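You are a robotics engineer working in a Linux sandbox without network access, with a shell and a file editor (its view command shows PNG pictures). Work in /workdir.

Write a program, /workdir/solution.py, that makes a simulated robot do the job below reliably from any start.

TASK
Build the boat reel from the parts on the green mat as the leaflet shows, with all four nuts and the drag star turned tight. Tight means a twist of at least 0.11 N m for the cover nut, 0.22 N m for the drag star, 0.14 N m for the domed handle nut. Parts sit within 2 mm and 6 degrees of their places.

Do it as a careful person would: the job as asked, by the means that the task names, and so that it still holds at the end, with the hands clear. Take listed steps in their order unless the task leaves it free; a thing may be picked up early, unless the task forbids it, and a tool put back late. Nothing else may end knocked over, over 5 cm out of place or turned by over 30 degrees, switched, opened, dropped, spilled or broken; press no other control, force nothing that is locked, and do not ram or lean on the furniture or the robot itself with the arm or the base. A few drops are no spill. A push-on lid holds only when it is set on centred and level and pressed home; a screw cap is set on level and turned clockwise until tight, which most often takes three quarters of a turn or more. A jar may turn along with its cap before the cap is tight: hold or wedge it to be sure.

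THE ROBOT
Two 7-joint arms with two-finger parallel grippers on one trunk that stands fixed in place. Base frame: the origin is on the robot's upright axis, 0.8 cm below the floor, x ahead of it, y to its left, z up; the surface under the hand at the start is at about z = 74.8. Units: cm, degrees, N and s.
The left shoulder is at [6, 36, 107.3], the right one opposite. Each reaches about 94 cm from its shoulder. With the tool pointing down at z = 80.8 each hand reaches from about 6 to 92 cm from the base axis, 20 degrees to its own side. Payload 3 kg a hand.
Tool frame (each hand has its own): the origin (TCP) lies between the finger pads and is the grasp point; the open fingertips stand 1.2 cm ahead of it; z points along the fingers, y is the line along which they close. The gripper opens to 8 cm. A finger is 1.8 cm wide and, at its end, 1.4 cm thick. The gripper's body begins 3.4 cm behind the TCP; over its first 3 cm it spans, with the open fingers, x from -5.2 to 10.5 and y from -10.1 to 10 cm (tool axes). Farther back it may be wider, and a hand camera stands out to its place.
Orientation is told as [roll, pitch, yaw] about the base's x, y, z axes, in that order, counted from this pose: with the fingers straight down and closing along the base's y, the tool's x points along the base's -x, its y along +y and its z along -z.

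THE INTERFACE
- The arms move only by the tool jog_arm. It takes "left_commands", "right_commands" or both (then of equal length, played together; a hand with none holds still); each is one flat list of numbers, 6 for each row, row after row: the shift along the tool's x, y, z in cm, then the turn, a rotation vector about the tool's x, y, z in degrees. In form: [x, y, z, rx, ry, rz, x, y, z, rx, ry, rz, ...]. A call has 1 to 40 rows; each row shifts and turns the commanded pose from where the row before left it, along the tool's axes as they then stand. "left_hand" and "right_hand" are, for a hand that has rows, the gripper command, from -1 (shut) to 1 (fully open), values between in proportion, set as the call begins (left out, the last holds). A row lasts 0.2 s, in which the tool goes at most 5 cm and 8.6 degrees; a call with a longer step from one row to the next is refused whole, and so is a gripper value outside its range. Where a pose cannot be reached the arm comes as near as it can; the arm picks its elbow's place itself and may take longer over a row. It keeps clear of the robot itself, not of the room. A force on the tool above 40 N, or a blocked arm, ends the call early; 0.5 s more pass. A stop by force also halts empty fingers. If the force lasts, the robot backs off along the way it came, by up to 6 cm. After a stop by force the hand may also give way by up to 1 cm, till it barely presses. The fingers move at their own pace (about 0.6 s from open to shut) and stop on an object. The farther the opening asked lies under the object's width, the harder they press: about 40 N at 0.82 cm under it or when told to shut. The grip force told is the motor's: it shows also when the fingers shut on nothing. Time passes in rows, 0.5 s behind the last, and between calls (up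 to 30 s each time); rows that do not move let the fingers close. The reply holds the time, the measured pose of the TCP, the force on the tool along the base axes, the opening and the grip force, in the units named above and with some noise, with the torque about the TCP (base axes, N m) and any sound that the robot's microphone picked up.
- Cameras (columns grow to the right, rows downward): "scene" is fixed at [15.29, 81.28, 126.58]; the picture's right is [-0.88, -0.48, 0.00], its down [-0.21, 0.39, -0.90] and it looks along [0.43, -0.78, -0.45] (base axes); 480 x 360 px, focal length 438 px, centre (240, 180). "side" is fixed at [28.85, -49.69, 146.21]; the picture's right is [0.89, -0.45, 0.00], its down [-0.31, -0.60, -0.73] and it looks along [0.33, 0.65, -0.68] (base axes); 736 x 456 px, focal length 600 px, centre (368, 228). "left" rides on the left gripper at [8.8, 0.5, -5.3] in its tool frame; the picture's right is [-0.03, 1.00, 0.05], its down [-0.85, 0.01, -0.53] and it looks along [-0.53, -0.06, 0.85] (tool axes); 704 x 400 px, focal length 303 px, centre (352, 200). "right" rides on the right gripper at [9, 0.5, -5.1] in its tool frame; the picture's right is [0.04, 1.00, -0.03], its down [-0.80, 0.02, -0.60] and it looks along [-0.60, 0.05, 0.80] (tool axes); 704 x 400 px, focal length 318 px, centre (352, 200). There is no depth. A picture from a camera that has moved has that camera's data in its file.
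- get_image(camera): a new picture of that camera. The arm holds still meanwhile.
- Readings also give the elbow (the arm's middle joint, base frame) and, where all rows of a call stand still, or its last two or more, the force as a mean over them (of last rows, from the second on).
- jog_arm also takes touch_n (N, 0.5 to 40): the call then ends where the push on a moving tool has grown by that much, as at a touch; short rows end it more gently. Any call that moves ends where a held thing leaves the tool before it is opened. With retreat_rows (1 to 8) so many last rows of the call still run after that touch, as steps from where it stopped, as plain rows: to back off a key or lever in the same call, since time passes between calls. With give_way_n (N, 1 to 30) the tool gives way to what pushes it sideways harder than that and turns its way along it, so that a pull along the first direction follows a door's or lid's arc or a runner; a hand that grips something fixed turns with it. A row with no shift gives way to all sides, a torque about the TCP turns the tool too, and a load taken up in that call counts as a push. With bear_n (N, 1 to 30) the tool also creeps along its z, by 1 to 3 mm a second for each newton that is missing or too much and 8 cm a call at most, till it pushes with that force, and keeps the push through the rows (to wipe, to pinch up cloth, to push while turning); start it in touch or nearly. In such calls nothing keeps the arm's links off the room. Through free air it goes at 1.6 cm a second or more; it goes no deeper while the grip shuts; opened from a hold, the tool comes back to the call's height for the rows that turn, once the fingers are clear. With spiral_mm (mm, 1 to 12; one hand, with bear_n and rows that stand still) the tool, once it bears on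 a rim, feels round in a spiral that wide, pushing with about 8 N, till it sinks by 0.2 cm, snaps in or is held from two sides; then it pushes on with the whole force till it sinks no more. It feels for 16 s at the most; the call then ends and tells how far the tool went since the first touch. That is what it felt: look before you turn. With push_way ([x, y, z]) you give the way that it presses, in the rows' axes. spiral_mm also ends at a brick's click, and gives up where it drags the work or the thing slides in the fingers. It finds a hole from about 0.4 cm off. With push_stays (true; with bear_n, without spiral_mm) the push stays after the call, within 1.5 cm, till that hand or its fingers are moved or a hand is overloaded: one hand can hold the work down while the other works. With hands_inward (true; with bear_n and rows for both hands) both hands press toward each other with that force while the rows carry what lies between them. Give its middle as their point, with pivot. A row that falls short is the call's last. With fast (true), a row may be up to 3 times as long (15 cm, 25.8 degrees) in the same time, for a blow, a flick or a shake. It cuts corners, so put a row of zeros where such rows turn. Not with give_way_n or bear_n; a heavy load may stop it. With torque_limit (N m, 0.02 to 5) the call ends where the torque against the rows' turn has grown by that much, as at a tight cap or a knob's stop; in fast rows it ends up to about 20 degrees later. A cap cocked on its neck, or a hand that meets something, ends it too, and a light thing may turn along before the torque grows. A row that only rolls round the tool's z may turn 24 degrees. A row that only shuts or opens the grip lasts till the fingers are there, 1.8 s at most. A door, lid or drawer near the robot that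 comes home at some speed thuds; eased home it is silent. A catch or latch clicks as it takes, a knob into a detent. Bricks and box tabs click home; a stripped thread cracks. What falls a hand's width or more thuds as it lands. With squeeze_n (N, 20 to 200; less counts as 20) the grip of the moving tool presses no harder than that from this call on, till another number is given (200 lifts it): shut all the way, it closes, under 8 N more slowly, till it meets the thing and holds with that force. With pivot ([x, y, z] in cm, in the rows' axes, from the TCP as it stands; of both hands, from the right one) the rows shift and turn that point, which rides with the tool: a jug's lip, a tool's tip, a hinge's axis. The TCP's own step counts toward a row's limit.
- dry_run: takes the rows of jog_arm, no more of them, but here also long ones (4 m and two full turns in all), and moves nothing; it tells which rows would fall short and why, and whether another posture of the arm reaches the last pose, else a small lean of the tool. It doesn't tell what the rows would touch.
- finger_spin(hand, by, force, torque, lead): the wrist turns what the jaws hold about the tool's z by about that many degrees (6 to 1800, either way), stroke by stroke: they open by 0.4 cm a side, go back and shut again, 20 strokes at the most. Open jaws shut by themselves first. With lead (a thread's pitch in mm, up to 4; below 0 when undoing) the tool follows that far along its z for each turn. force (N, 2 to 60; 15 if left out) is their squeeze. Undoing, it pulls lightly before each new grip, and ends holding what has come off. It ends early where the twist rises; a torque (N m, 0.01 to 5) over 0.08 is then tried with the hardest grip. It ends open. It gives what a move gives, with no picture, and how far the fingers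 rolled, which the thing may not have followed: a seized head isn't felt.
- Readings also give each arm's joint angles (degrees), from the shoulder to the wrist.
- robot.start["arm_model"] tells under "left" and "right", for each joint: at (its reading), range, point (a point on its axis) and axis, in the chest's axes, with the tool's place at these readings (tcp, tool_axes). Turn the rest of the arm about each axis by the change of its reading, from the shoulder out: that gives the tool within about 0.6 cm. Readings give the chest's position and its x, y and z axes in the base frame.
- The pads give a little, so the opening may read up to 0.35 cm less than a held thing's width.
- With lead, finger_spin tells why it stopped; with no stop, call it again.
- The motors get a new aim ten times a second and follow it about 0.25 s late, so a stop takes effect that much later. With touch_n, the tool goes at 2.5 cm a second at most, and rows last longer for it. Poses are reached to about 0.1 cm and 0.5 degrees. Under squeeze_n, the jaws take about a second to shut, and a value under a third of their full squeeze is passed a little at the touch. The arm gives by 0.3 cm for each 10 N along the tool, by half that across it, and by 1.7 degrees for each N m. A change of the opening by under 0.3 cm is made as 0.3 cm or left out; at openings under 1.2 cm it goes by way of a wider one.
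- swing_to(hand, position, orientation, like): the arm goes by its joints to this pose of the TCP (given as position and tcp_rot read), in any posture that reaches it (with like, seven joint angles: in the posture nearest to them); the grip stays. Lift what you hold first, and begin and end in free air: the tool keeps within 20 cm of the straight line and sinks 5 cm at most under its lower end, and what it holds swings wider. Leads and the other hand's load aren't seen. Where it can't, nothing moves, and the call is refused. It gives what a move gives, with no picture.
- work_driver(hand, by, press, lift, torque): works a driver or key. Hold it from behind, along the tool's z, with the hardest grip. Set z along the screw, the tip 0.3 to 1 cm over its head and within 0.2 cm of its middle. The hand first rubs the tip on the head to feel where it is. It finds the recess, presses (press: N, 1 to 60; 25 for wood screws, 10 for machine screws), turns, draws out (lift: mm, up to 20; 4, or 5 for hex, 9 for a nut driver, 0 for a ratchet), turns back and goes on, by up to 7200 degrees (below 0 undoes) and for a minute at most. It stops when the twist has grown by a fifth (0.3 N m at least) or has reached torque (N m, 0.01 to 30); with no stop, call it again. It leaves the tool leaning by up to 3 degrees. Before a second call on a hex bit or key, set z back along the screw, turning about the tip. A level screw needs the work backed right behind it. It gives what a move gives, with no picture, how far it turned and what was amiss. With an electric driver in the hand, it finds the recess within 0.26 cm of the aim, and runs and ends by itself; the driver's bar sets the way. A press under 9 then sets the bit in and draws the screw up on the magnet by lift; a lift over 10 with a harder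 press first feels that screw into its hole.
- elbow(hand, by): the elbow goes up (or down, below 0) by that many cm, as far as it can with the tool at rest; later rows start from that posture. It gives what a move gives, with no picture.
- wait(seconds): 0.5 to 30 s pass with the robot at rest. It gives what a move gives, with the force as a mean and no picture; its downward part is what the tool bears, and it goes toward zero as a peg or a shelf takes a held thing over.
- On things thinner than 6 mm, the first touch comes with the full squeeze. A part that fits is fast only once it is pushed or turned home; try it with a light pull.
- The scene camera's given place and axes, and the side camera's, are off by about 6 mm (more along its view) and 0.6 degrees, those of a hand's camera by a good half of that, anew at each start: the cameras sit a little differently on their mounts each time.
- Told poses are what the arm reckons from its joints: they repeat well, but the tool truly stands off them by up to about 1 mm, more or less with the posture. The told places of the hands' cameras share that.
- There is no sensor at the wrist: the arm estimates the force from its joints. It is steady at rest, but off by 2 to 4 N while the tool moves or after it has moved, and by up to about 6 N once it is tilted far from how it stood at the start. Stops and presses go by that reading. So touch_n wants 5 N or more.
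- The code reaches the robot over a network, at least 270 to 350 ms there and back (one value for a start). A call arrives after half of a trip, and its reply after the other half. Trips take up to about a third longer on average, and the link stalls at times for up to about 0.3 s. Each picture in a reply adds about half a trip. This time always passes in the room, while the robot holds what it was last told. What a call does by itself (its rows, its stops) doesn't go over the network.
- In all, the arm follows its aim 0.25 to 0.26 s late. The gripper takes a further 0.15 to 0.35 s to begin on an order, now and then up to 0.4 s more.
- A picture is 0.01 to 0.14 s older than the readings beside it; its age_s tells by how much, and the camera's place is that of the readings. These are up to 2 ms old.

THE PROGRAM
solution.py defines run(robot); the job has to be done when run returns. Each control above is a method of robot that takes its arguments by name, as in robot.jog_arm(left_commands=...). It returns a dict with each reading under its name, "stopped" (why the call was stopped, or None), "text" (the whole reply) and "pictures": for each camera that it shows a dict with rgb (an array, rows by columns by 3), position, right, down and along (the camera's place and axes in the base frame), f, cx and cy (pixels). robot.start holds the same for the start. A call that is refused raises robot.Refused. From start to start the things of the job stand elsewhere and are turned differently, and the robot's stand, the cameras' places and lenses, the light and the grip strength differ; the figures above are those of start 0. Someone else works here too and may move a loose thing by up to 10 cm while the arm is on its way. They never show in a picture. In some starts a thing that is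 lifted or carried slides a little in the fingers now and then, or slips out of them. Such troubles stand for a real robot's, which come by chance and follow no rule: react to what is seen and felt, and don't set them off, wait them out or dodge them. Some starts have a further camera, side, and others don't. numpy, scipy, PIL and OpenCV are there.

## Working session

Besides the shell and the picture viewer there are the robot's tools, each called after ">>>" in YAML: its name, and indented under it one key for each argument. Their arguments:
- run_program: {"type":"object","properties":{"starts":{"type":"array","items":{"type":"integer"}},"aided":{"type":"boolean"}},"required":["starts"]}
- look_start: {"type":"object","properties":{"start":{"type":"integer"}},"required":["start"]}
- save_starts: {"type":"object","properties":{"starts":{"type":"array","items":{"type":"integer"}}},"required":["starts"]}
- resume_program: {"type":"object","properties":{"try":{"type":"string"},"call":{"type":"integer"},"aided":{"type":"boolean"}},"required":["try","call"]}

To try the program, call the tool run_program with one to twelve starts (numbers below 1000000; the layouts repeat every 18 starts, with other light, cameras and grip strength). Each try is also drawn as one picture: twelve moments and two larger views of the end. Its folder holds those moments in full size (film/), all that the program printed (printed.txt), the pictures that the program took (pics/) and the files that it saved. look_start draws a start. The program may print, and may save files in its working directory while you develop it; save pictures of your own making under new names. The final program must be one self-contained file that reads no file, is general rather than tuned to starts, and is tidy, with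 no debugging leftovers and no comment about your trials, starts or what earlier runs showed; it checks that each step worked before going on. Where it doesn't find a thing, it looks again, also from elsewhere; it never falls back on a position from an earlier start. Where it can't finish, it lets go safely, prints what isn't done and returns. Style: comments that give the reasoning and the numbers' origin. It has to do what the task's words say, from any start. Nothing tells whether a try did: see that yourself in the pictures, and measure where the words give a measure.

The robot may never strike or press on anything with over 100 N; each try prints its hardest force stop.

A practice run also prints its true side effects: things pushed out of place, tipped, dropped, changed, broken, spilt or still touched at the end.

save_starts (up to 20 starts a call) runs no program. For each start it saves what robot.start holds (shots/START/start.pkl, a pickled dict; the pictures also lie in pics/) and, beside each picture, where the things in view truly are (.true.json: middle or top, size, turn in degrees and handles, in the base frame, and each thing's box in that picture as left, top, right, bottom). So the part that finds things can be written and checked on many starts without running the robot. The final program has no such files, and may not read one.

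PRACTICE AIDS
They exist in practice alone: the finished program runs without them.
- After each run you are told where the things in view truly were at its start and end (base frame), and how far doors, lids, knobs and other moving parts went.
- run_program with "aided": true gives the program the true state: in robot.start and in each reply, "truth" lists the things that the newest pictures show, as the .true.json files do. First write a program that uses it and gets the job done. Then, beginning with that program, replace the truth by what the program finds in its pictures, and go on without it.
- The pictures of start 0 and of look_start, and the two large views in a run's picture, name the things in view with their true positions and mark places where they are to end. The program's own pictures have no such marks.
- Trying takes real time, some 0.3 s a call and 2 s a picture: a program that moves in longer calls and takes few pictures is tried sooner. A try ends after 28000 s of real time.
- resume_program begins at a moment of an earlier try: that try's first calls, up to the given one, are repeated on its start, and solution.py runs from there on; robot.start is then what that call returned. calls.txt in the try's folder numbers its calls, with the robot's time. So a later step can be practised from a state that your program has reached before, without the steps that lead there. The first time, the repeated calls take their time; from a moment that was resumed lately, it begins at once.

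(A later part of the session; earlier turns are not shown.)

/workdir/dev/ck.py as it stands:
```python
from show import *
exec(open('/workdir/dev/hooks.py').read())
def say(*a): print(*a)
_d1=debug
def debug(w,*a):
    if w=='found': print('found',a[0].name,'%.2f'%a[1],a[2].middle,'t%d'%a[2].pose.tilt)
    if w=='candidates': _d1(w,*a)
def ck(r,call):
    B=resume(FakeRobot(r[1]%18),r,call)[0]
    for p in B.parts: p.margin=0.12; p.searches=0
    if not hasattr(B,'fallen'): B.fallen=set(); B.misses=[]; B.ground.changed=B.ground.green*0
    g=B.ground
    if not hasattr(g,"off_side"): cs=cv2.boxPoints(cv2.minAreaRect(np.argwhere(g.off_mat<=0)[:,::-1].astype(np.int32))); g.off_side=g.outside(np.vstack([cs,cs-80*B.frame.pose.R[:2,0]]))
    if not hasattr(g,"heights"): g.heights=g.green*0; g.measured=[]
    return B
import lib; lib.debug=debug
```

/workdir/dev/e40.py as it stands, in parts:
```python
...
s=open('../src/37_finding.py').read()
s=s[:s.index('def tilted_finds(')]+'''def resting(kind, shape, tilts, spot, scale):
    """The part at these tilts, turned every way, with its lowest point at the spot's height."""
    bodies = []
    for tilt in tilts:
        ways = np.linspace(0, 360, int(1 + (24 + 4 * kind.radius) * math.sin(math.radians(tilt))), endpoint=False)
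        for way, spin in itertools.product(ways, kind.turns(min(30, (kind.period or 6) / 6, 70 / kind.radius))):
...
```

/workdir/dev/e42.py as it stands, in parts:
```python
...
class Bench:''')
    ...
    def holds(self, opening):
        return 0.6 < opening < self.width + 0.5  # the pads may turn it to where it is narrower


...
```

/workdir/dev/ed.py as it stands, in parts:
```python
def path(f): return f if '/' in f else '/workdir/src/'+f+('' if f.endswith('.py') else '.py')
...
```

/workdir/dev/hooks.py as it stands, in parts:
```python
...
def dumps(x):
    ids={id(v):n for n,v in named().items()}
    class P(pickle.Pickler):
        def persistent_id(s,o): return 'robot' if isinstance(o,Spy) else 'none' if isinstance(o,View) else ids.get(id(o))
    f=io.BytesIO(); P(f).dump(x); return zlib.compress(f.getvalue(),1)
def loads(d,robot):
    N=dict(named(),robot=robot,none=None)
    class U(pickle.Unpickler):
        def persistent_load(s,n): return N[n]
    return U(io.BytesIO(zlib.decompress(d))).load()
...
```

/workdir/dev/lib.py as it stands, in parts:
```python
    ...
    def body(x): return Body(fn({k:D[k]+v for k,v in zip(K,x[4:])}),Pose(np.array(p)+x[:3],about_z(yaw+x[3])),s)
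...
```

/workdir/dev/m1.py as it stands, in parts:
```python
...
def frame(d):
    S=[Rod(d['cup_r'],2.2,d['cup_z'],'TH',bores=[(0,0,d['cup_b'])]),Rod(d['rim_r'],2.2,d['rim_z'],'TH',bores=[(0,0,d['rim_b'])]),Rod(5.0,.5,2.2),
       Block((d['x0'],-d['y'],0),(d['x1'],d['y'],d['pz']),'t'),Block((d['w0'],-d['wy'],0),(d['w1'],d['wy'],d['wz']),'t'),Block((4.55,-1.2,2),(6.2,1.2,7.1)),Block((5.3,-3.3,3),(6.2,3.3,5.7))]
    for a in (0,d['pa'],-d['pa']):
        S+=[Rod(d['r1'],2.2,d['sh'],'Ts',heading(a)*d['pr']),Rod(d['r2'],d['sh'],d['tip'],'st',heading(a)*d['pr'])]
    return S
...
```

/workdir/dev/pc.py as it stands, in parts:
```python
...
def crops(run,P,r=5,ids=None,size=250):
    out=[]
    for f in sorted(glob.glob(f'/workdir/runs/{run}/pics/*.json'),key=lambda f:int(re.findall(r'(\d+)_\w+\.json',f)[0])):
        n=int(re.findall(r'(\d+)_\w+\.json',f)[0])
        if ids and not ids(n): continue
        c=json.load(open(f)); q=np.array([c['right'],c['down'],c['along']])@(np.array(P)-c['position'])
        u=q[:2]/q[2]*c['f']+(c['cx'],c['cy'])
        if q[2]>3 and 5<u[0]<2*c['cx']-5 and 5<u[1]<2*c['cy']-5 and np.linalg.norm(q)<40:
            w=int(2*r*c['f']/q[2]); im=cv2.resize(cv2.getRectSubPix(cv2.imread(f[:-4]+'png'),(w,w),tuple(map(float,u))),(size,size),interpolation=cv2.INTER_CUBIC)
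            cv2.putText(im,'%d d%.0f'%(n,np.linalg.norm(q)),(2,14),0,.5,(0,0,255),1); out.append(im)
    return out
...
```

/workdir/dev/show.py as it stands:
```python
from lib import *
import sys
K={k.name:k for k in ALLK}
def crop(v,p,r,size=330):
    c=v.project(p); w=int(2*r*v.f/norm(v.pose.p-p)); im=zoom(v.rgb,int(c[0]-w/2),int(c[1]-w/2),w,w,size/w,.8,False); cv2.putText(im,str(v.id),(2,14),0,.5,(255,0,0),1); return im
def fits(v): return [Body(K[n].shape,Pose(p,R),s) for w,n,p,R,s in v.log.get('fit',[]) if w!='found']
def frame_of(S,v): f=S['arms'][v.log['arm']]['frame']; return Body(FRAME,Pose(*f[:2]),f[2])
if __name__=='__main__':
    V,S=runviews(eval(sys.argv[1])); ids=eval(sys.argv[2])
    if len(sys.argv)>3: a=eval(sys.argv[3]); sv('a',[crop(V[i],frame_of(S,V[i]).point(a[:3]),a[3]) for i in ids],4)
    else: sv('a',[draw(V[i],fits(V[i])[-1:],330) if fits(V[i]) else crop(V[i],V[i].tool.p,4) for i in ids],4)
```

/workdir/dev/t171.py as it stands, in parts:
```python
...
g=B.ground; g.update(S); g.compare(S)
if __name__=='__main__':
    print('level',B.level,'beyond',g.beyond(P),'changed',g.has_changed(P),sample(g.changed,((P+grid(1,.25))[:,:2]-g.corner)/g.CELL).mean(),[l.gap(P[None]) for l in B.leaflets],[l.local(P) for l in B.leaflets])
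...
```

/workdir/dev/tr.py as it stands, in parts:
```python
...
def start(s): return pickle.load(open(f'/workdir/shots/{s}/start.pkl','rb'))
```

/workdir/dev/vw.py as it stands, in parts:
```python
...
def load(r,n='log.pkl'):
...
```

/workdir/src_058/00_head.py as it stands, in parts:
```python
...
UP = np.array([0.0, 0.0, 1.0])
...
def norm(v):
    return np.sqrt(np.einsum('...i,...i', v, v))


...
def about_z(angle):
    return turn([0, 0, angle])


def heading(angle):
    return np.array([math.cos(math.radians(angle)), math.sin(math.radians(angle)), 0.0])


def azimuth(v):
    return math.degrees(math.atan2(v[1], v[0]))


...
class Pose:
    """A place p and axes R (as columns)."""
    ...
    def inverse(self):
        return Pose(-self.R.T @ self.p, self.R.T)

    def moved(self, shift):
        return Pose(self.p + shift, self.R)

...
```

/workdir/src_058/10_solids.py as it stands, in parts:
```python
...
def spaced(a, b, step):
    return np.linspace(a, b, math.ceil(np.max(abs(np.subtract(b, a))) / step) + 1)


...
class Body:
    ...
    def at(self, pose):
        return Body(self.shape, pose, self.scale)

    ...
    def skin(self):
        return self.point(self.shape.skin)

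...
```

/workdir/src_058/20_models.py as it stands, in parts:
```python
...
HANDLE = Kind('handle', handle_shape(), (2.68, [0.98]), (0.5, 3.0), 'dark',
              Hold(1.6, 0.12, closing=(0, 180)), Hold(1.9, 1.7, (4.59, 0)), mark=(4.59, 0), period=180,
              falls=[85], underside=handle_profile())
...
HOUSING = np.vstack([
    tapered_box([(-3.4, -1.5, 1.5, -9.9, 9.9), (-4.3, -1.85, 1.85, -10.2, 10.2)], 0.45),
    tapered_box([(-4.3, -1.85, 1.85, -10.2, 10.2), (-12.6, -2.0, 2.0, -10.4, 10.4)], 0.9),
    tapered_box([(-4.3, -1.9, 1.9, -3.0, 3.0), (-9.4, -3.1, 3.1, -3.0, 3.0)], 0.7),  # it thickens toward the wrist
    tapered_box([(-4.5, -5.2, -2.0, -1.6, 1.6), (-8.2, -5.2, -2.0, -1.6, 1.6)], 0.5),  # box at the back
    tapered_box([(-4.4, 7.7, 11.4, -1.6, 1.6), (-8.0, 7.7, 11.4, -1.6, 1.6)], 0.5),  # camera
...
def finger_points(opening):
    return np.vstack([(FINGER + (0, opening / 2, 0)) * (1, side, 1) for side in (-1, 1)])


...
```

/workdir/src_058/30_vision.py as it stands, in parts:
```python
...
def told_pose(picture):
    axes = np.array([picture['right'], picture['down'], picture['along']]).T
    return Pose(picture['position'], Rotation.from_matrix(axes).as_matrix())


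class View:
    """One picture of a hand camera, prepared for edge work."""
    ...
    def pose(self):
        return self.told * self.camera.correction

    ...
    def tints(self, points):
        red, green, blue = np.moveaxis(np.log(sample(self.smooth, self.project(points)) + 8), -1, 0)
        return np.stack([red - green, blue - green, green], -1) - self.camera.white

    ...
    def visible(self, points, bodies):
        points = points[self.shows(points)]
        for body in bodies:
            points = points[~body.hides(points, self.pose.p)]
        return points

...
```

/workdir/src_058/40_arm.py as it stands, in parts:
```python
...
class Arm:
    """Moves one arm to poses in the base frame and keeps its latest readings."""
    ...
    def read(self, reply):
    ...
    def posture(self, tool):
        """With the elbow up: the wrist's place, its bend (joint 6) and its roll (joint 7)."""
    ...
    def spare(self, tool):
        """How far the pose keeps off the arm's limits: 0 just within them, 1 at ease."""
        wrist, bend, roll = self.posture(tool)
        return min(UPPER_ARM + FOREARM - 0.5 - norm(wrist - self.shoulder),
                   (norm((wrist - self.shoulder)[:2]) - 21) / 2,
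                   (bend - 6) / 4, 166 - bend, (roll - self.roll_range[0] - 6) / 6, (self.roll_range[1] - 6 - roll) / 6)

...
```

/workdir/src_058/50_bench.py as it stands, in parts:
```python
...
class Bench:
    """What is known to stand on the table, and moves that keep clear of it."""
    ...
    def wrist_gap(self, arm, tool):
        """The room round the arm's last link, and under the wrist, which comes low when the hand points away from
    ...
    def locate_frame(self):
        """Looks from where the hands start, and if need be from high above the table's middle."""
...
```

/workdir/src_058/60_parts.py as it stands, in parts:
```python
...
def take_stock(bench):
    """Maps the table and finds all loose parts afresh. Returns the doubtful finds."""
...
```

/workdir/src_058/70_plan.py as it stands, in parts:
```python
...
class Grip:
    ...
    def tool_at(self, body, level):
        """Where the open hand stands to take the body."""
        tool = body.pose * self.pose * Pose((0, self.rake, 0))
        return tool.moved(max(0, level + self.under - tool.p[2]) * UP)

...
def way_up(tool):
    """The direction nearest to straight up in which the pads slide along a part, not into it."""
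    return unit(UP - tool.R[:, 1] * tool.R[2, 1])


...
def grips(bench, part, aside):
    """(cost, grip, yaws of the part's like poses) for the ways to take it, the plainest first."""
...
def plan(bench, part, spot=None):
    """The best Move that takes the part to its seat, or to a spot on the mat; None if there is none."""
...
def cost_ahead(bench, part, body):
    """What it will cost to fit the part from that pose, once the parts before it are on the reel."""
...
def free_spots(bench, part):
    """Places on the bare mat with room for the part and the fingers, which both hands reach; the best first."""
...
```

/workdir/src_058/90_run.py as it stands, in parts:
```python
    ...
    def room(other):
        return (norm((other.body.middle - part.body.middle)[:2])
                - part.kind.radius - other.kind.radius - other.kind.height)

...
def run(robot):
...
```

```bash
cd /workdir/dev; cat > rp.py <<'E'
from ck import *
import json,re
class Fake:
    Refused=KeyError
    def __init__(s,n): s.start=pickle.load(open(f'/workdir/shots/{n}/start.pkl','rb'))
Spy=Fake
class Tape:
    def __init__(s,run):
        s.run=run; s.ids=sorted((int(m[1]),m[2]) for f in glob.glob(f'/workdir/runs/{run}/pics/*.json') for m in [re.search(r'(\d+)_(left|right)\.json',f)] if m and int(m[1])); s.i=0
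    def seek(s,n): s.i=[a for a,_ in s.ids].index(n)
    def view(s,n,B,w=2.2):
        name=dict(s.ids)[n]; return s.make(n,[a for a in B.arms if a.name==name][0],w)
    def make(s,n,arm,w):
        f=f'/workdir/runs/{s.run}/pics/{n:03d}_{arm.name}.json'; c=json.load(open(f)); c['rgb']=cv2.imread(f[:-4]+'png')[...,::-1].copy()
        v=View(c,arm.camera,w); v.id=n; return v
def rig(run):
    T=Tape(run)
    def look(a):
        n,name=T.ids[T.i]; T.i+=1; assert name==a.name,(n,name,a.name)
        v=T.make(n,a,a.opening)
        if norm(v.tool.p-a.pose.p)>.6: print('OFF',n,v.tool.p,a.pose.p)
        return v
    def follow(a,poses,rest=0,**k): a.aim=a.pose=list(poses)[-1]; return True
    def grip(a,w): a.opening=w
    Arm.look,Arm.follow,Arm.grip,Arm.lift_elbow=look,follow,grip,lambda a:None
    return T
def first(run):
    n=int(run.split('start')[1]); T=rig(run); f=f'/tmp/{run}.ck'
    if os.path.exists(f): B,T.i=loads(open(f,'rb').read(),Fake(n)); return B,T
    B=Bench(Fake(n)); BB[:]=[B]; B.locate_frame(); take_stock(B); open(f,'wb').write(dumps((B,T.i))); return B,T
if __name__=='__main__':
    B,T=first(sys.argv[1]); print('next',T.ids[T.i],'frame',B.frame.pose.p,B.frame.pose.yaw,B.frame.scale)
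    for l in B.leaflets+B.boards: print('obstacle',l.pose.p,round(l.pose.yaw),round(l.pose.tilt),l.skin.min(0),l.skin.max(0))
    for p in B.parts: print(p.kind.name,p.body and (p.body.pose.p,round(p.body.pose.yaw),round(p.body.pose.tilt),round(cost_ahead(B,p,p.body),1)))
E
(time python3 rp.py 058_start203) > /tmp/a.txt 2>&1 & python3 rp.py 058_start188 > /tmp/b.txt 2>&1; wait; grep -v '^found' /tmp/a.txt /tmp/b.txt -h
```

```text
OFF 41 [ 61.77   6.24 102.73] [ 51.2   10.78 102.77]
OFF 45 [53.58 12.24 93.71] [43.   16.84 93.77]
OFF 49 [64.71  8.88 92.69] [54.17 13.47 92.77]
OFF 52 [66.98 -2.51 93.74] [56.44  2.03 93.77]
OFF 56 [58.03  2.89 90.77] [47.5   7.42 90.77]
OFF 59 [46.81 -9.06 91.39] [ 37.9  -12.01  91.36]
next (68, 'right') frame [57.5  10.62 74.97] 3.8600833744159457 0.9623825992298943
obstacle [79.01  9.7  74.97] 7 31 [ 75.14 -15.56  73.42] [101.53  43.58 103.25]
obstacle [ 67.72 -15.03  74.97] 2 0 [ 60.13 -18.46  74.97] [74.95 -1.69 77.18]
bearing (array([38.43, 11.74, 74.87]), 0, 0, np.float64(9.5))
spool (array([70.17, -6.14, 75.11]), 0, 0, np.float64(1.2))
bridge (array([37.06, 31.54, 74.9 ]), 44, 0, np.float64(0.3))
ratchet wheel (array([ 71.94, -14.85,  76.89]), 9, 0, np.float64(5.1))
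pinion (array([ 44.44, -19.39,  75.01]), 0, 0, np.float64(10.6))
drive gear (array([37.92, -8.98, 74.79]), 0, 0, np.float64(3.3))
drag disc (array([ 64.29, -15.08,  76.82]), 0, 0, np.float64(4.2))
pressure plate (array([ 48.43, -15.02,  75.  ]), 0, 0, np.float64(8.2))
gear cover (array([55.14, 27.76, 74.81]), 37, 0, np.float64(1.3))
cover nut (array([65.78, 16.16, 74.82]), 0, 0, np.float64(31.0))
cover nut (array([35.71,  3.92, 74.8 ]), 0, 0, np.float64(7.9))
cover nut (array([ 75.94, -21.02,  75.08]), 0, 0, np.float64(12.7))
spacer sleeve (array([46.64, 30.02, 74.88]), 0, 0, np.float64(5.9))
drag star (array([40.1 ,  2.82, 74.78]), 55, 0, np.float64(4.1))
handle (array([50.92,  1.32, 74.88]), 130, 0, inf)
handle nut (array([46.11, -6.  , 74.75]), 0, 0, np.float64(4.2))

real	2m12.873s
user	2m9.786s
sys	0m0.563s
next (70, 'left') frame [70.67  4.53 73.6 ] 5.448789664850192 0.9827303336582652
obstacle [90.39  7.91 73.6 ] 5 31 [ 87.67 -15.51  72.05] [111.93  40.67 101.88]
obstacle [ 81.12 -21.01  73.6 ] 14 0 [ 70.88 -25.89  73.6 ] [88.96 -6.29 75.86]
bearing (array([48.42,  3.92, 73.56]), 0, 0, np.float64(11.4))
spool (array([ 81.58, -11.61,  73.83]), 0, 0, np.float64(1.7))
bridge (array([55.46, 33.92, 73.66]), 23, 0, np.float64(3.4))
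ratchet wheel (array([ 85.11, -20.04,  75.63]), 24, 0, np.float64(6.2))
pinion (array([ 58.79, -16.15,  73.59]), 0, 0, np.float64(5.4))
drive gear (array([ 51.98, -13.57,  73.63]), 0, 0, np.float64(3.2))
drag disc (array([ 77.6 , -21.97,  75.38]), 0, 0, np.float64(4.1))
pressure plate (array([50.86, 15.36, 73.48]), 0, 0, np.float64(7.3))
gear cover (array([73.  , 25.55, 73.67]), -39, 0, np.float64(2.6))
cover nut (array([ 59.61, -22.9 ,  73.58]), 0, 0, np.float64(8.6))
cover nut (array([50.82, 18.06, 73.45]), 0, 0, np.float64(6.1))
cover nut (array([85.42,  2.35, 73.62]), 0, 0, inf)
spacer sleeve (array([63.63, -8.23, 73.62]), 0, 0, np.float64(5.5))
drag star (array([84.14,  9.72, 73.58]), 70, 0, inf)
handle (array([54.27, -3.6 , 73.62]), -54, 0, np.float64(5.6))
handle nut (array([55.76,  3.07, 73.6 ]), 0, 0, np.float64(4.0))
```

```bash
cd /workdir/dev; grep -n "Hold\b\|Hold(" -A1 ../src/20_models.py | cut -c1-190; grep -n "^HOUSING\|^SIGHT\|^FLANGE\|^LEAFLET\|^BOARD\|^FAR\|^TIP" -B3 -A5 ../src/*.py | cut -d- -f3- | cut -c1-160; sed -n 183,205p ../src/37_finding.py; cat > why.py <<'E'
from rp import *
import collections
def why(B,part,aside=True,top=12):
    R=[]
    for gc,grip,likes in grips(B,part,aside):
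        for like in likes:
            body=part.body.at(part.body.pose*Pose(R=about_z(like))); tool=grip.tool_at(body,B.level)
            H,F=tool(HOUSING),tool(np.vstack([finger_points(o) for o in spaced(grip.width,grip.opening,2.5)]))
            gap=min(B.gap(np.vstack([H,F]),[part]),H[:,2].min()-B.level-.5)
            pts=tool(np.vstack([HOUSING,finger_points(grip.opening)]))+2.5*way_up(tool)
            down=min(B.gap(pts+r*UP,[part])-r/10 for r in (0,2,4,6.5))
            for a in B.arms:
                sp=min(a.spare(tool),a.spare(tool.moved(8*UP))); wg=B.wrist_gap(a,tool)-.5
                own=body.gap(H)-.18
                R.append((min(gap,sp,wg,down,own),a.name,'hold',part.kind.holds.index(grip.hold) if grip.hold in part.kind.holds else -1,'tilt',grip.tilt,'yaw',round(azimuth(-tool.R[:,0])),'gap %.2f spare %.2f wrist %.2f down %.2f own %.2f bend %d'%(gap,sp,wg,down,own,a.posture(tool)[1])))
    for r in sorted(R,key=lambda r:-r[0])[:top]: print('%.2f'%r[0],*r[1:])
def tell(m): return m and (m.arm.name,'cost %.1f tilt %d yaw %d'%(m.cost,m.grip.tilt,azimuth(-(m.body.pose*m.grip.pose).R[:,0])),m.spot)
if __name__=='__main__':
    B,T=first(sys.argv[1]); part=B.parts[int(sys.argv[2])]; why(B,part)
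    for s in free_spots(B,part): print(s,tell(plan(B,part,s)))
E
python3 why.py 058_start203 14 > /tmp/a.txt 2>&1 & python3 why.py 058_start188 13 > /tmp/b.txt 2>&1; wait; cat /tmp/a.txt /tmp/b.txt
```

```text
20:class Hold:
21-    """A way to grip a part: its width there, the fingertips' height over its foot, the grip's middle, the tool's
--
126:               (1.0, [1.1, 0.5]), (0.78, 1.0), 'red', Hold(2.2, 0.52), falls=[90])
127-SPOOL = Kind('spool', [Rod(0.47, 0, 1.0), Rod(3.57, 1.02, 1.08, 't'), Rod(3.18, 1.1, 4.7, 's'),
--
130:             (4.76, [3.55]), (2.5, 4.8), 'gold', Hold(0.94, 5.3), falls=[90, 142],
131-             underside=[Rod(0.47, 0, 1.0, 'bs'), Rod(3.57, 1.02, 1.08, 'b'), Rod(3.57, 4.7, 4.76, 'b')])
--
135:              (0.4, [5.13, 0.5]), (3.5, 0.4), 'steel', Hold(0.94, 4.0, SHAFT), period=360)
136-RATCHET = Kind('ratchet wheel', [ring(1.28, 0.4, 0.5, 'h'), ratchet_teeth(0.4)], (0.4, [1.42]), (0.9, 0.4), 'dark',
137:               Hold(2.75, 0.3, sink=0.6), period=30, falls=[180],
138-               underside=[ring(1.28, 0.4, 0.5, 'u'), ratchet_teeth(0)])
--
140:              Hold(1.56, 0.7), falls=[90], underside=[ring(0.87, 1.5, 0.49, 'tbsu')], ribs=(0.87, 0, 1.5))
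141:GEAR = Kind('drive gear', [ring(1.84, 1.0, 0.5, 'tH')], (1.0, [1.82, 0.5]), (1.2, 1.0), 'gold', Hold(3.54, 0.3))
142:DISC = Kind('drag disc', [ring(1.59, 0.2, 0.52, 'th')], (0.2, [1.6]), (1.1, 0.2), 'dark', Hold(3.2, 0.3, sink=0.6))
143-PLATE = Kind('pressure plate', [ring(1.48, 0.18, 0.5, 't'), Rod(0.71, 0.18, 0.86, 'tH', bores=[(0, 0, 0.5)])],
144:             (0.18, [1.48]), (1.15, 0.18), 'steel', Hold(1.42, 0.3), Hold(2.96, 0.3, sink=0.6), falls=[180])
145-COVER = Kind('gear cover', [Rod(5.12, 0, 2.6, 'tsh', bores=[(*SHAFT, 0.78)] + [(*p, 0.26) for p in POSTS]),
--
147:             (2.6, [5.12]), (3.6, 2.6), 'blue', Hold(2.16, 2.85), period=360)
148-NUT = Kind('cover nut', [ring(0.6, 0.3, 0.26, ''), Rod(0.85, 0.3, 1.2, 'tH', bores=[(0, 0, 0.26)])],
149:           (1.2, [0.85, 0.26]), (0.56, 1.2), 'steel', Hold(1.66, 0.25), falls=[42, 90, 180], ribs=(0.85, 0.3, 1.2))
150-SLEEVE = Kind('spacer sleeve', [ring(0.745, 1.67, 0.51, 'tsbH')], (1.67, [0.745, 0.51]), (0.63, 1.67), 'steel',
151:              Hold(1.48, 0.5), falls=[90])
152-STAR = Kind('drag star', star_shape(), (1.0, [0.515]), (0.7, 1.0), 'gold',
153:            Hold(4.2, 0.25, (0.55, 0), (90, 270)),  # one pad on an arm's end, one between two arms
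154-            period=72, falls=[180], underside=[ring(1.05, 0.5, 0.515, 'bu'), star_arms(0.3)])
--
156:              Hold(1.6, 0.12, closing=(0, 180)), Hold(1.9, 1.7, (4.59, 0)), mark=(4.59, 0), period=180,
157-              falls=[85], underside=handle_profile())
--
159:           (1.25, [1.0]), (0.6, 1.35), 'gold', Hold(1.94, 0.25), falls=[90, 180],
160-           underside=[ring(0.68, 0.3, 0.26, 'bsu'), Rod(0.76, 1.25, 1.26, 't')], ribs=(0.98, 0.3, 1.25))
# is brighter when one walks along it, seen from above: 1 left, -1 right, 0 not known.

SAMPLE = 0.16  # spacing of the samples: some 3 px from 15 cm away
../src/10_solids.py:6:FAR = 2.5  # larger gaps than this are not worked out


def line_edge(a, b, bright=0):
    a, b = np.array(a, float), np.array(b, float)
    n = int(np.clip(norm(b - a) / SAMPLE, 1, 16))

    Block((4.55, -1.2, 2), (5.6, 1.2, 7.15)), Block((5.3, -3.3, 3), (6.2, 3.3, 5.65)),  # the foot
    Block((-5.94, -6.13, 0), (7.92, 6.13, 0.51), 't'), Block((6.09, -3.74, 0), (7.21, 3.74, 6.1), 't')])  # the stand
# The two flat rings come on the pegs of a wooden board; its origin lies between them.
3.3, 0), (7.4, 13.6, 1.1), 't'),
               *(Rod(0.74, 1.1, 2.3, '', (x, 0)) for x in (-3.95, 3.95))])


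class Hold:
    """A way to grip a part: its width there, the fingertips' height over its foot, the grip's middle, the tool's

# ---------------------------------------------------------------- the hand
# Cross sections (z, x0, x1, y0, y1) in the tool frame; a finger's y counts from its pad.

../src/20_models.py:166:TIP = 1.2  # the fingertips stand this far ahead of the TCP
FINGER_TIP = [(TIP, -0.9, 0.9, 0, 1.3), (-0.6, -0.9, 0.9, 0, 1.35)]
FINGER_NECK = [(-0.6, -1.05, 1.05, 0.7, 1.6), (-2.3, -1.05, 1.05, 1.6, 2.7), (-3.6, -1.05, 1.05, 1.2, 2.7)]
FINGER = np.vstack([tapered_box(FINGER_TIP, 0.35), tapered_box(FINGER_NECK, 0.45)])
8.5, -16), (4.6, 8.5, -10.5)), Block((-6, -6, -27), (6, 6, -16))]  # the arm's last link
../src/20_models.py:171:HOUSING = np.vstack([
    tapered_box([(-3.4, -1.5, 1.5, -9.9, 9.9), (-4.3, -1.85, 1.85, -10.2, 10.2)], 0.45),
    tapered_box([(-4.3, -1.85, 1.85, -10.2, 10.2), (-12.6, -2.0, 2.0, -10.4, 10.4)], 0.9),
    tapered_box([(-4.3, -1.9, 1.9, -3.0, 3.0), (-9.4, -3.1, 3.1, -3.0, 3.0)], 0.7),  # it thickens toward the wrist
    tapered_box([(-4.5, -5.2, -2.0, -1.6, 1.6), (-8.2, -5.2, -2.0, -1.6, 1.6)], 0.5),  # box at the back
    tapered_box([(-4.4, 7.7, 11.4, -1.6, 1.6), (-8.0, 7.7, 11.4, -1.6, 1.6)], 0.5),  # camera
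    tapered_box([(-6.5, 7.0, 9.0, -0.5, 0.5), (-9.4, 2.5, 5.0, -0.5, 0.5)], 0.5),  # its stalk
    *(solid.surface(2.5) for solid in FLANGE)])
0.7), 0.5)  # the camera's line of sight toward the pads


def finger_points(opening):
    return np.vstack([(FINGER + (0, opening / 2, 0)) * (1, side, 1) for side in (-1, 1)])

            planes.append((counts.max(), yaw, depths[counts.argmax()] + 0.3, axes))
        count, _, depth, axes = max(planes)
        if count < 15:
            break
        local = points @ axes
        low, high = np.percentile(local[abs(local[:, 0] - depth) < 0.3], [2, 98], axis=0)
        foot = axes @ (depth, 0, (ground.level - depth * axes[2, 0]) / axes[2, 2])
        margin = max(5, 42 - (high - low)[1])  # what was not seen of it may be at either end
        board = Body(Shape([Block((0, low[1] - margin, 0), (3, high[1] + margin, 33))]), Pose(foot, axes))
        edge = board.point(spaced((0, low[1], 0), (0, high[1], 0), 1))
        if ground.beyond(edge).min() > -1.5 and min((high - low)[1:]) > 5:
            boards.append(board)
        points = points[abs(local[:, 0] - depth) > 2]
    return boards


def nearest_views(views, points, others, most=3):
    """The nearest views that show nearly all of the points."""
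    views = sorted(views, key=lambda view: norm(view.pose.p - points[0]))
    return list(itertools.islice((view for view in views
                                  if len(view.visible(points, others)) > 0.7 * len(points)), most))


1.85 left hold 1 tilt 0 yaw -50 gap 2.45 spare 6.10 wrist 2.25 down 1.85 own 2.32 bend 30
1.85 right hold 1 tilt 0 yaw -50 gap 2.45 spare 4.52 wrist 2.25 down 1.85 own 2.32 bend 27
1.85 left hold 1 tilt 0 yaw 20 gap 2.33 spare 6.10 wrist 2.20 down 1.85 own 2.32 bend 30
1.85 right hold 1 tilt 0 yaw 20 gap 2.33 spare 5.39 wrist 2.20 down 1.85 own 2.32 bend 27
1.85 left hold 1 tilt 0 yaw 30 gap 2.50 spare 6.10 wrist 2.66 down 1.85 own 2.32 bend 30
1.85 right hold 1 tilt 0 yaw 30 gap 2.50 spare 5.39 wrist 2.66 down 1.85 own 2.32 bend 27
1.85 left hold 1 tilt 0 yaw 40 gap 2.50 spare 5.82 wrist 3.37 down 1.85 own 2.32 bend 30
1.85 right hold 1 tilt 0 yaw 40 gap 2.50 spare 5.39 wrist 3.37 down 1.85 own 2.32 bend 27
1.85 left hold 1 tilt 0 yaw 50 gap 2.50 spare 4.15 wrist 4.04 down 1.85 own 2.32 bend 30
1.85 right hold 1 tilt 0 yaw 50 gap 2.50 spare 5.39 wrist 4.04 down 1.85 own 2.32 bend 27
1.85 left hold 1 tilt 0 yaw 60 gap 2.50 spare 2.48 wrist 4.54 down 1.85 own 2.32 bend 30
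1.85 right hold 1 tilt 0 yaw 60 gap 2.50 spare 5.39 wrist 4.54 down 1.85 own 2.32 bend 27
0.09 left hold 0 tilt 12 yaw 160 gap 0.22 spare 0.56 wrist 0.09 down 1.39 own 2.32 bend 45
0.09 left hold 0 tilt -12 yaw -20 gap 0.22 spare 0.56 wrist 0.09 down 1.39 own 2.32 bend 45
0.01 left hold 0 tilt 18 yaw -164 gap 0.01 spare 0.84 wrist 1.94 down 0.92 own 2.32 bend 42
-0.39 left hold 0 tilt 12 yaw -164 gap 0.50 spare -0.39 wrist 3.17 down 1.59 own 2.32 bend 54
-0.51 left hold 0 tilt 24 yaw -164 gap -0.51 spare 1.82 wrist 0.64 down 0.25 own 2.32 bend 34
-0.51 left hold 0 tilt 38 yaw 124 gap -0.51 spare 2.29 wrist 1.10 down -0.35 own 2.32 bend 26
-0.52 left hold 0 tilt -18 yaw 16 gap -0.51 spare 0.84 wrist 1.94 down -0.52 own 2.32 bend 42
-0.52 left hold 0 tilt -18 yaw -56 gap -0.52 spare 1.33 wrist 1.44 down -0.38 own 2.32 bend 41
-0.52 left hold 0 tilt -12 yaw -56 gap -0.52 spare 0.15 wrist 1.32 down -0.42 own 2.32 bend 51
-0.52 left hold 0 tilt -12 yaw 16 gap -0.50 spare -0.39 wrist 3.17 down -0.52 own 2.32 bend 54
-0.53 left hold 0 tilt 18 yaw 160 gap -0.12 spare 2.09 wrist -0.53 down 1.08 own 2.32 bend 33
-0.53 left hold 0 tilt 24 yaw 160 gap -0.37 spare 3.29 wrist -0.53 down 0.76 own 2.32 bend 22
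[59.67 15.53 73.6 ] None
[57.67 11.53 73.6 ] None
[59.67 19.53 73.6 ] None
[63.67 17.53 73.6 ] None
```

```bash
cd /workdir/dev; cat > tp.py <<'E'
from rp import *
run=sys.argv[1]; B=Bench(Fake(int(run.split('start')[1]))); T=Tape(run); lo,hi=int(sys.argv[2]),int(sys.argv[3]); o=[]
for n,a in T.ids:
    if lo<=n<=hi:
        c=json.load(open(f'/workdir/runs/{run}/pics/{n:03d}_{a}.json')); t=told_pose(c)*[x for x in B.arms if x.name==a][0].camera.told_mount.inverse()
        o.append('%d%s (%.1f %.1f %.1f) y%d t%d'%(n,a[0],*t.p,azimuth(-t.R[:,0]),180-t.tilt))
print('; '.join(o))
E
python3 tp.py 058_start203 66 175; echo; python3 tp.py 058_start203 660 720; echo; python3 tp.py 058_start188 66 170;  echo; python3 tp.py 058_start188 605 700
```

```text
68r (67.5 -16.9 101.4) y149 t32; 70r (70.7 -13.7 101.4) y149 t32; 72r (64.4 -13.8 101.4) y149 t32; 75r (64.3 -20.1 101.4) y149 t32; 77r (70.7 -20.1 101.4) y149 t32; 81r (42.5 -18.9 101.5) y108 t31; 83r (45.7 -15.7 101.4) y108 t31; 85r (39.3 -15.7 101.5) y108 t31; 88r (39.2 -22.0 101.5) y108 t31; 90r (45.6 -22.1 101.5) y108 t31; 94r (59.8 -17.3 101.5) y151 t32; 96r (63.0 -14.1 101.4) y151 t32; 98r (56.6 -14.1 101.4) y150 t32; 100r (56.6 -20.5 101.5) y151 t32; 103r (63.0 -20.5 101.5) y151 t32; 108l (65.8 16.2 85.6) y9 t23; 110l (65.8 16.2 79.1) y10 t23; 113l (65.8 16.1 76.5) y9 t23; 115l (65.8 16.1 76.6) y9 t24; 119l (44.5 13.6 82.6) y-110 t24; 128r (71.7 -22.6 101.3) y143 t32; 130r (74.9 -19.5 101.3) y143 t32; 132r (68.6 -19.5 101.4) y143 t32; 135r (68.5 -25.8 101.4) y143 t32; 137r (74.9 -25.8 101.3) y143 t32; 143l (46.1 -6.0 85.2) y30 t0; 145l (46.1 -5.9 78.7) y29 t0; 147l (46.2 -6.0 76.3) y29 t0; 150l (46.2 -6.0 76.3) y29 t0; 160l (40.1 2.2 85.2) y-179 t0; 162l (40.1 2.3 78.7) y-179 t0; 170r (38.5 11.7 85.4) y110 t0; 172r (38.5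 11.8 79.1) y110 t0; 174r (38.6 11.6 76.7) y110 t0

664l (55.1 10.0 90.5) y13 t0; 666l (55.0 10.0 97.6) y13 t0; 669l (50.0 -7.0 85.1) y-9 t0; 671l (49.9 -7.0 78.8) y-9 t0; 673l (49.9 -7.0 76.2) y-10 t0; 676l (49.8 -7.0 76.2) y-10 t0; 683l (49.9 7.0 88.3) y-165 t31; 685l (46.6 -2.4 88.4) y-42 t31; 689r (58.2 -1.3 88.4) y32 t31; 691r (58.3 -1.4 88.6) y32 t31; 694l (49.9 7.1 88.4) y-165 t31; 696l (46.7 -2.3 88.4) y-42 t32; 698l (49.9 7.0 88.4) y-165 t31; 700l (46.7 -2.3 88.3) y-42 t31; 704r (58.3 -1.4 88.4) y32 t31; 707r (58.3 -1.4 88.5) y32 t31; 710l (49.9 7.1 88.4) y-165 t31; 712l (46.7 -2.3 88.5) y-42 t32

70l (51.4 34.6 100.6) y-132 t32; 72l (54.6 37.8 100.6) y-132 t32; 74l (48.2 37.8 100.6) y-132 t32; 76l (48.2 31.4 100.6) y-132 t32; 79l (54.6 31.5 100.6) y-132 t32; 85r (80.8 -24.5 101.1) y-171 t31; 87r (84.0 -21.3 101.2) y-171 t31; 89r (77.6 -21.3 101.1) y-171 t31; 91r (77.7 -27.7 101.1) y-171 t31; 93r (84.0 -27.6 101.1) y-171 t31; 98r (73.4 -26.3 101.1) y-172 t32; 100r (76.5 -23.2 101.2) y-172 t32; 102r (70.2 -23.2 101.1) y-172 t32; 104r (70.1 -29.5 101.1) y-172 t32; 106r (76.5 -29.6 101.2) y-172 t32; 111r (56.4 -24.0 101.1) y144 t32; 113r (59.5 -20.7 101.1) y144 t32; 115r (53.2 -20.8 101.2) y144 t32; 117r (53.2 -27.2 101.2) y144 t32; 119r (59.6 -27.1 101.2) y144 t32; 125l (85.8 4.8 84.4) y159 t24; 128l (85.8 4.9 77.8) y160 t24; 130l (85.9 4.9 75.2) y160 t24; 132l (85.9 4.9 75.3) y160 t23; 138l (60.0 16.0 81.3) y57 t24; 146l (84.3 9.2 84.2) y-163 t17; 148l (84.3 9.3 77.7) y-164 t18; 150l (84.4 9.3 75.4) y-163 t18; 156l (81.5 17.8 88.6) y166 t22; 158l (78.0 16.3 88.6) y69 t21; 162l (81.8 6.5 88.6) y158 t22; 165l (81.3 17.8 86.3) y165 t22; 167l (74.2 3.9 86.3) y-110 t21; 169l (82.6 2.1 85.3) y-156 t31

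606r (68.1 4.3 88.2) y-176 t0; 608r (68.1 4.2 95.2) y-176 t0; 611l (81.1 17.7 88.6) y166 t22; 613l (79.9 16.9 90.2) y69 t10; 616l (81.4 6.3 88.7) y158 t22; 618l (81.1 17.7 86.3) y165 t22; 621l (69.9 12.7 88.3) y159 t22; 623l (82.4 2.1 85.3) y-156 t32; 625l (81.1 17.7 88.6) y165 t22; 627l (79.9 16.9 90.1) y69 t10; 630l (81.3 6.4 88.6) y158 t22; 632l (81.1 17.7 86.3) y165 t22; 634l (69.9 12.7 88.3) y159 t21; 636l (82.4 2.1 85.3) y-156 t32; 639l (81.0 17.7 88.6) y165 t22; 641l (79.9 16.9 90.1) y69 t10; 644l (81.3 6.4 88.6) y158 t22; 646l (81.0 17.7 86.3) y165 t22; 648l (69.9 12.7 88.3) y159 t21; 650l (82.4 2.1 85.3) y-156 t32; 652l (81.0 17.7 88.6) y165 t22; 654l (79.9 16.9 90.1) y69 t10; 657l (81.4 6.4 88.6) y158 t22; 660l (81.1 17.8 86.3) y165 t21; 662l (69.9 12.7 88.3) y159 t22; 664l (82.4 2.1 85.4) y-156 t31; 666l (81.1 17.8 88.6) y166 t22; 668l (79.9 16.9 90.1) y69 t9; 671l (81.4 6.4 88.6) y158 t22; 673l (81.1 17.8 86.3) y166 t22; 675l (69.9 12.7 88.3) y159 t21; 677l (82.4 2.1 85.3) y-156 t32
```

```bash
cd /workdir/dev; sed -n 18,60p ../src/20_models.py; grep -n "def star_arms" -A22 ../src/20_models.py; python3 tp.py 058_start189 605 730; cat > t1.py <<'E'
from rp import *
B,T=first('058_start203'); g=B.ground
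I=[cv2.resize(np.dstack([(g.green*255).astype('u1')]*3)[60:380,60:380],(320,320))]; print('room',g.room.max(),HANDLE.radius)
for a in B.arms:
    V=[T.view(n,B) for n,s in T.ids if s==a.name and 5<n<66]
    mat = B.frame.pose([heading(angle) * r for angle in range(0, 360, 6) for r in (10, 12, 14)])
    print(a.name,np.median(np.vstack([v.tints(v.visible(mat,[B.frame])) for v in V]),axis=0))
B,T=first('058_start188'); I+=[crop(T.view(n,B),np.array([84.2,9.6,74]),5,320) for n in (148,150,165)]
B=Bench(Fake(189)); T=Tape('058_start189'); I+=[crop(T.view(n,B),np.array([37.6,-36.8,73.6]),5,320) for n in (645,655,657,659,674,680,682,704)]
sv('a',I,4)
E
python3 t1.py
```

```text
class Hold:
    """A way to grip a part: its width there, the fingertips' height over its foot, the grip's middle, the tool's
    yaws against the part if not all will do, and how much deeper the tips go by feel, round a thin part."""

    def __init__(self, width, tips, at=(0, 0), closing=None, sink=0.0):
        self.width, self.tips, self.at, self.closing, self.sink = width, tips, at, closing, sink


class Kind:
    """A sort of part.

    rims: (height, radii) of the circles that it is first recognised by; `mark` is their middle.
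    paint: (radius, height) of a ring on its top, whose colour tells it from others.
    holds: the first is for fitting it; the others only do for moving it about the mat.
    period: degrees after which it looks the same; None if it is round.
    falls: the tilts at which it can come to rest once it has fallen over. A ring that is alike at both
        ends has no head to stand on.
    underside: the edges that show only then, if they are not just the rims of its cylinders.
    ribs: (radius, lower and upper height) of a knurl or of teeth round its side.
    """

    def __init__(self, name, solids, rims, paint, colour, *holds, mark=(0, 0), period=None,
                 falls=(), underside=(), ribs=None):
        self.name, self.shape, self.colour, self.period, self.falls = name, Shape(solids), colour, period, falls
        self.mark, self.radii = np.array([*mark, rims[0]]), rims[1]
        self.paint = circle_edge(*mark, paint[1] + 0.01, paint[0])[:, :3]
        self.holds, self.radius, self.height = holds, self.shape.bound.r, float(self.shape.bound.z1)
        self.ribs = ribs
        self.fallen = Shape([*solids, *underside] if underside else [
            Rod(s.r, s.z0, s.z1, 'tbs' + 'h' * (s.z1 == self.height) + 'u' * (s.z0 == 0), s.at, s.bores)
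            if s.z1 - s.z0 > 0.25 or s.z0 == 0 else s for s in solids])

    def striped(self):
        """The fallen shape with lines for its ribs, which tell a rough search which way it lies."""
        radius, *ends = self.ribs
        return Shape([*self.fallen, Lines([line_edge(*(heading(angle) * (radius + 0.02) + z * UP for z in ends))
                                           for angle in range(0, 360, 24)])])

    @property
    def small(self):
92:def star_arms(z):
93-    return outline([heading(72 * k) * r + heading(72 * k + 90) * w
94-                    for k in range(5) for r, w in ((0.65, -0.47), (2.66, -0.235), (2.66, 0.235))], z)
95-
96-
97-def star_shape():
98-    arms = [Rod(w, 0.3, 1.0, '', heading(72 * k) * r)
99-            for k in range(5) for r, w in ((1.3, 0.38), (1.9, 0.3), (2.4, 0.24))]
100-    return [Rod(1.05, 0, 0.5), ring(0.78, 1.0, 0.515, 'H'), star_arms(1.0), *arms]
101-
102-
103-def handle_shape():
104-    slot = [(0.42 * math.cos(a), np.clip(0.42 * math.sin(a), -0.29, 0.29)) for a in np.arange(16) * math.pi / 8]
105-    shape = [Block((-1.04, -0.8, 0), (1.04, 0.8, 0.6), 't'), outline(slot, 0.6, -1),
106-             Block((-5, -0.5, 0), (5, 0.5, 0.3))]
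107-    for end in (-1, 1):
108-        shape += [outline([(end * 1.0, -0.69), (end * 5.06, -0.52), (end * 5.06, 0.52), (end * 1.0, 0.69)], 0.3),
109-                  Rod(0.6, 0.3, 1.6, '', (end * 4.59, 0)), Rod(0.8, 1.6, 2.6, '', (end * 4.59, 0)),
110-                  Rod(0.98, 2.6, 2.68, 't', (end * 4.59, 0)), Rod(0.7, 2.68, 3.0, '', (end * 4.59, 0))]
111-    return shape
112-
113-
114-def handle_profile():
607r (49.0 -27.4 86.5) y142 t31; 609r (38.9 -33.0 86.5) y135 t31; 611r (53.1 -37.6 86.5) y82 t32; 613r (39.0 -26.3 84.2) y98 t31; 615r (35.0 -31.3 86.6) y43 t9; 617r (40.3 -34.9 88.6) y78 t9; 620r (40.4 -41.3 99.5) y-8 t32; 622r (43.5 -38.1 99.5) y-8 t32; 624r (37.1 -38.2 99.5) y-9 t32; 626r (37.2 -44.5 99.5) y-8 t32; 628r (43.5 -44.5 99.5) y-8 t32; 631r (36.4 -36.3 83.9) y-6 t37; 634r (36.4 -36.3 77.4) y-6 t37; 636r (36.5 -36.3 75.1) y-6 t38; 641r (44.3 -29.9 86.5) y8 t32; 643r (32.5 -33.6 86.5) y42 t31; 645r (41.2 -35.2 88.9) y78 t10; 647r (38.9 -26.3 84.2) y98 t32; 649r (35.0 -31.4 86.6) y42 t9; 651r (40.3 -35.0 88.6) y78 t9; 655r (36.4 -36.4 83.8) y-9 t45; 657r (36.4 -36.4 77.4) y-9 t45; 659r (36.5 -36.4 74.9) y-10 t45; 664r (44.3 -29.9 86.4) y8 t32; 666r (33.7 -32.6 87.4) y42 t21; 668r (41.2 -35.2 88.9) y78 t10; 670r (39.0 -26.4 84.2) y98 t32; 672r (35.0 -31.5 86.6) y42 t10; 674r (40.3 -35.2 88.6) y78 t9; 678r (36.5 -36.5 83.8) y-14 t29; 680r (36.5 -36.5 77.3) y-14 t29; 682r (36.5 -36.4 75.0) y-14 t29; 687r (44.3 -30.0 86.5) y8 t32; 689r (33.8 -32.7 87.4) y42 t22; 691r (41.3 -35.3 89.0) y78 t10; 693r (39.0 -26.5 84.2) y98 t31; 695r (35.1 -31.5 86.6) y42 t10; 697r (40.4 -35.2 88.6) y78 t9; 700r (36.6 -36.6 83.9) y-15 t46; 702r (36.7 -36.5 77.4) y-15 t46; 704r (36.7 -36.5 74.9) y-15 t45; 710r (44.4 -30.1 86.5) y8 t32; 712r (33.9 -32.7 87.4) y42 t21; 714r (41.3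 -35.4 88.9) y78 t9; 716r (39.3 -26.5 84.2) y98 t31; 718r (35.3 -31.6 86.6) y42 t9; 720r (40.6 -35.2 88.6) y78 t9; 723r (36.8 -37.6 83.8) y7 t46; 725r (36.8 -37.6 77.4) y8 t46; 727r (36.8 -37.5 74.7) y8 t45
room 6.363961 5.58
left [-0.52 -0.23  0.05]
right [-0.48 -0.21  0.02]
```

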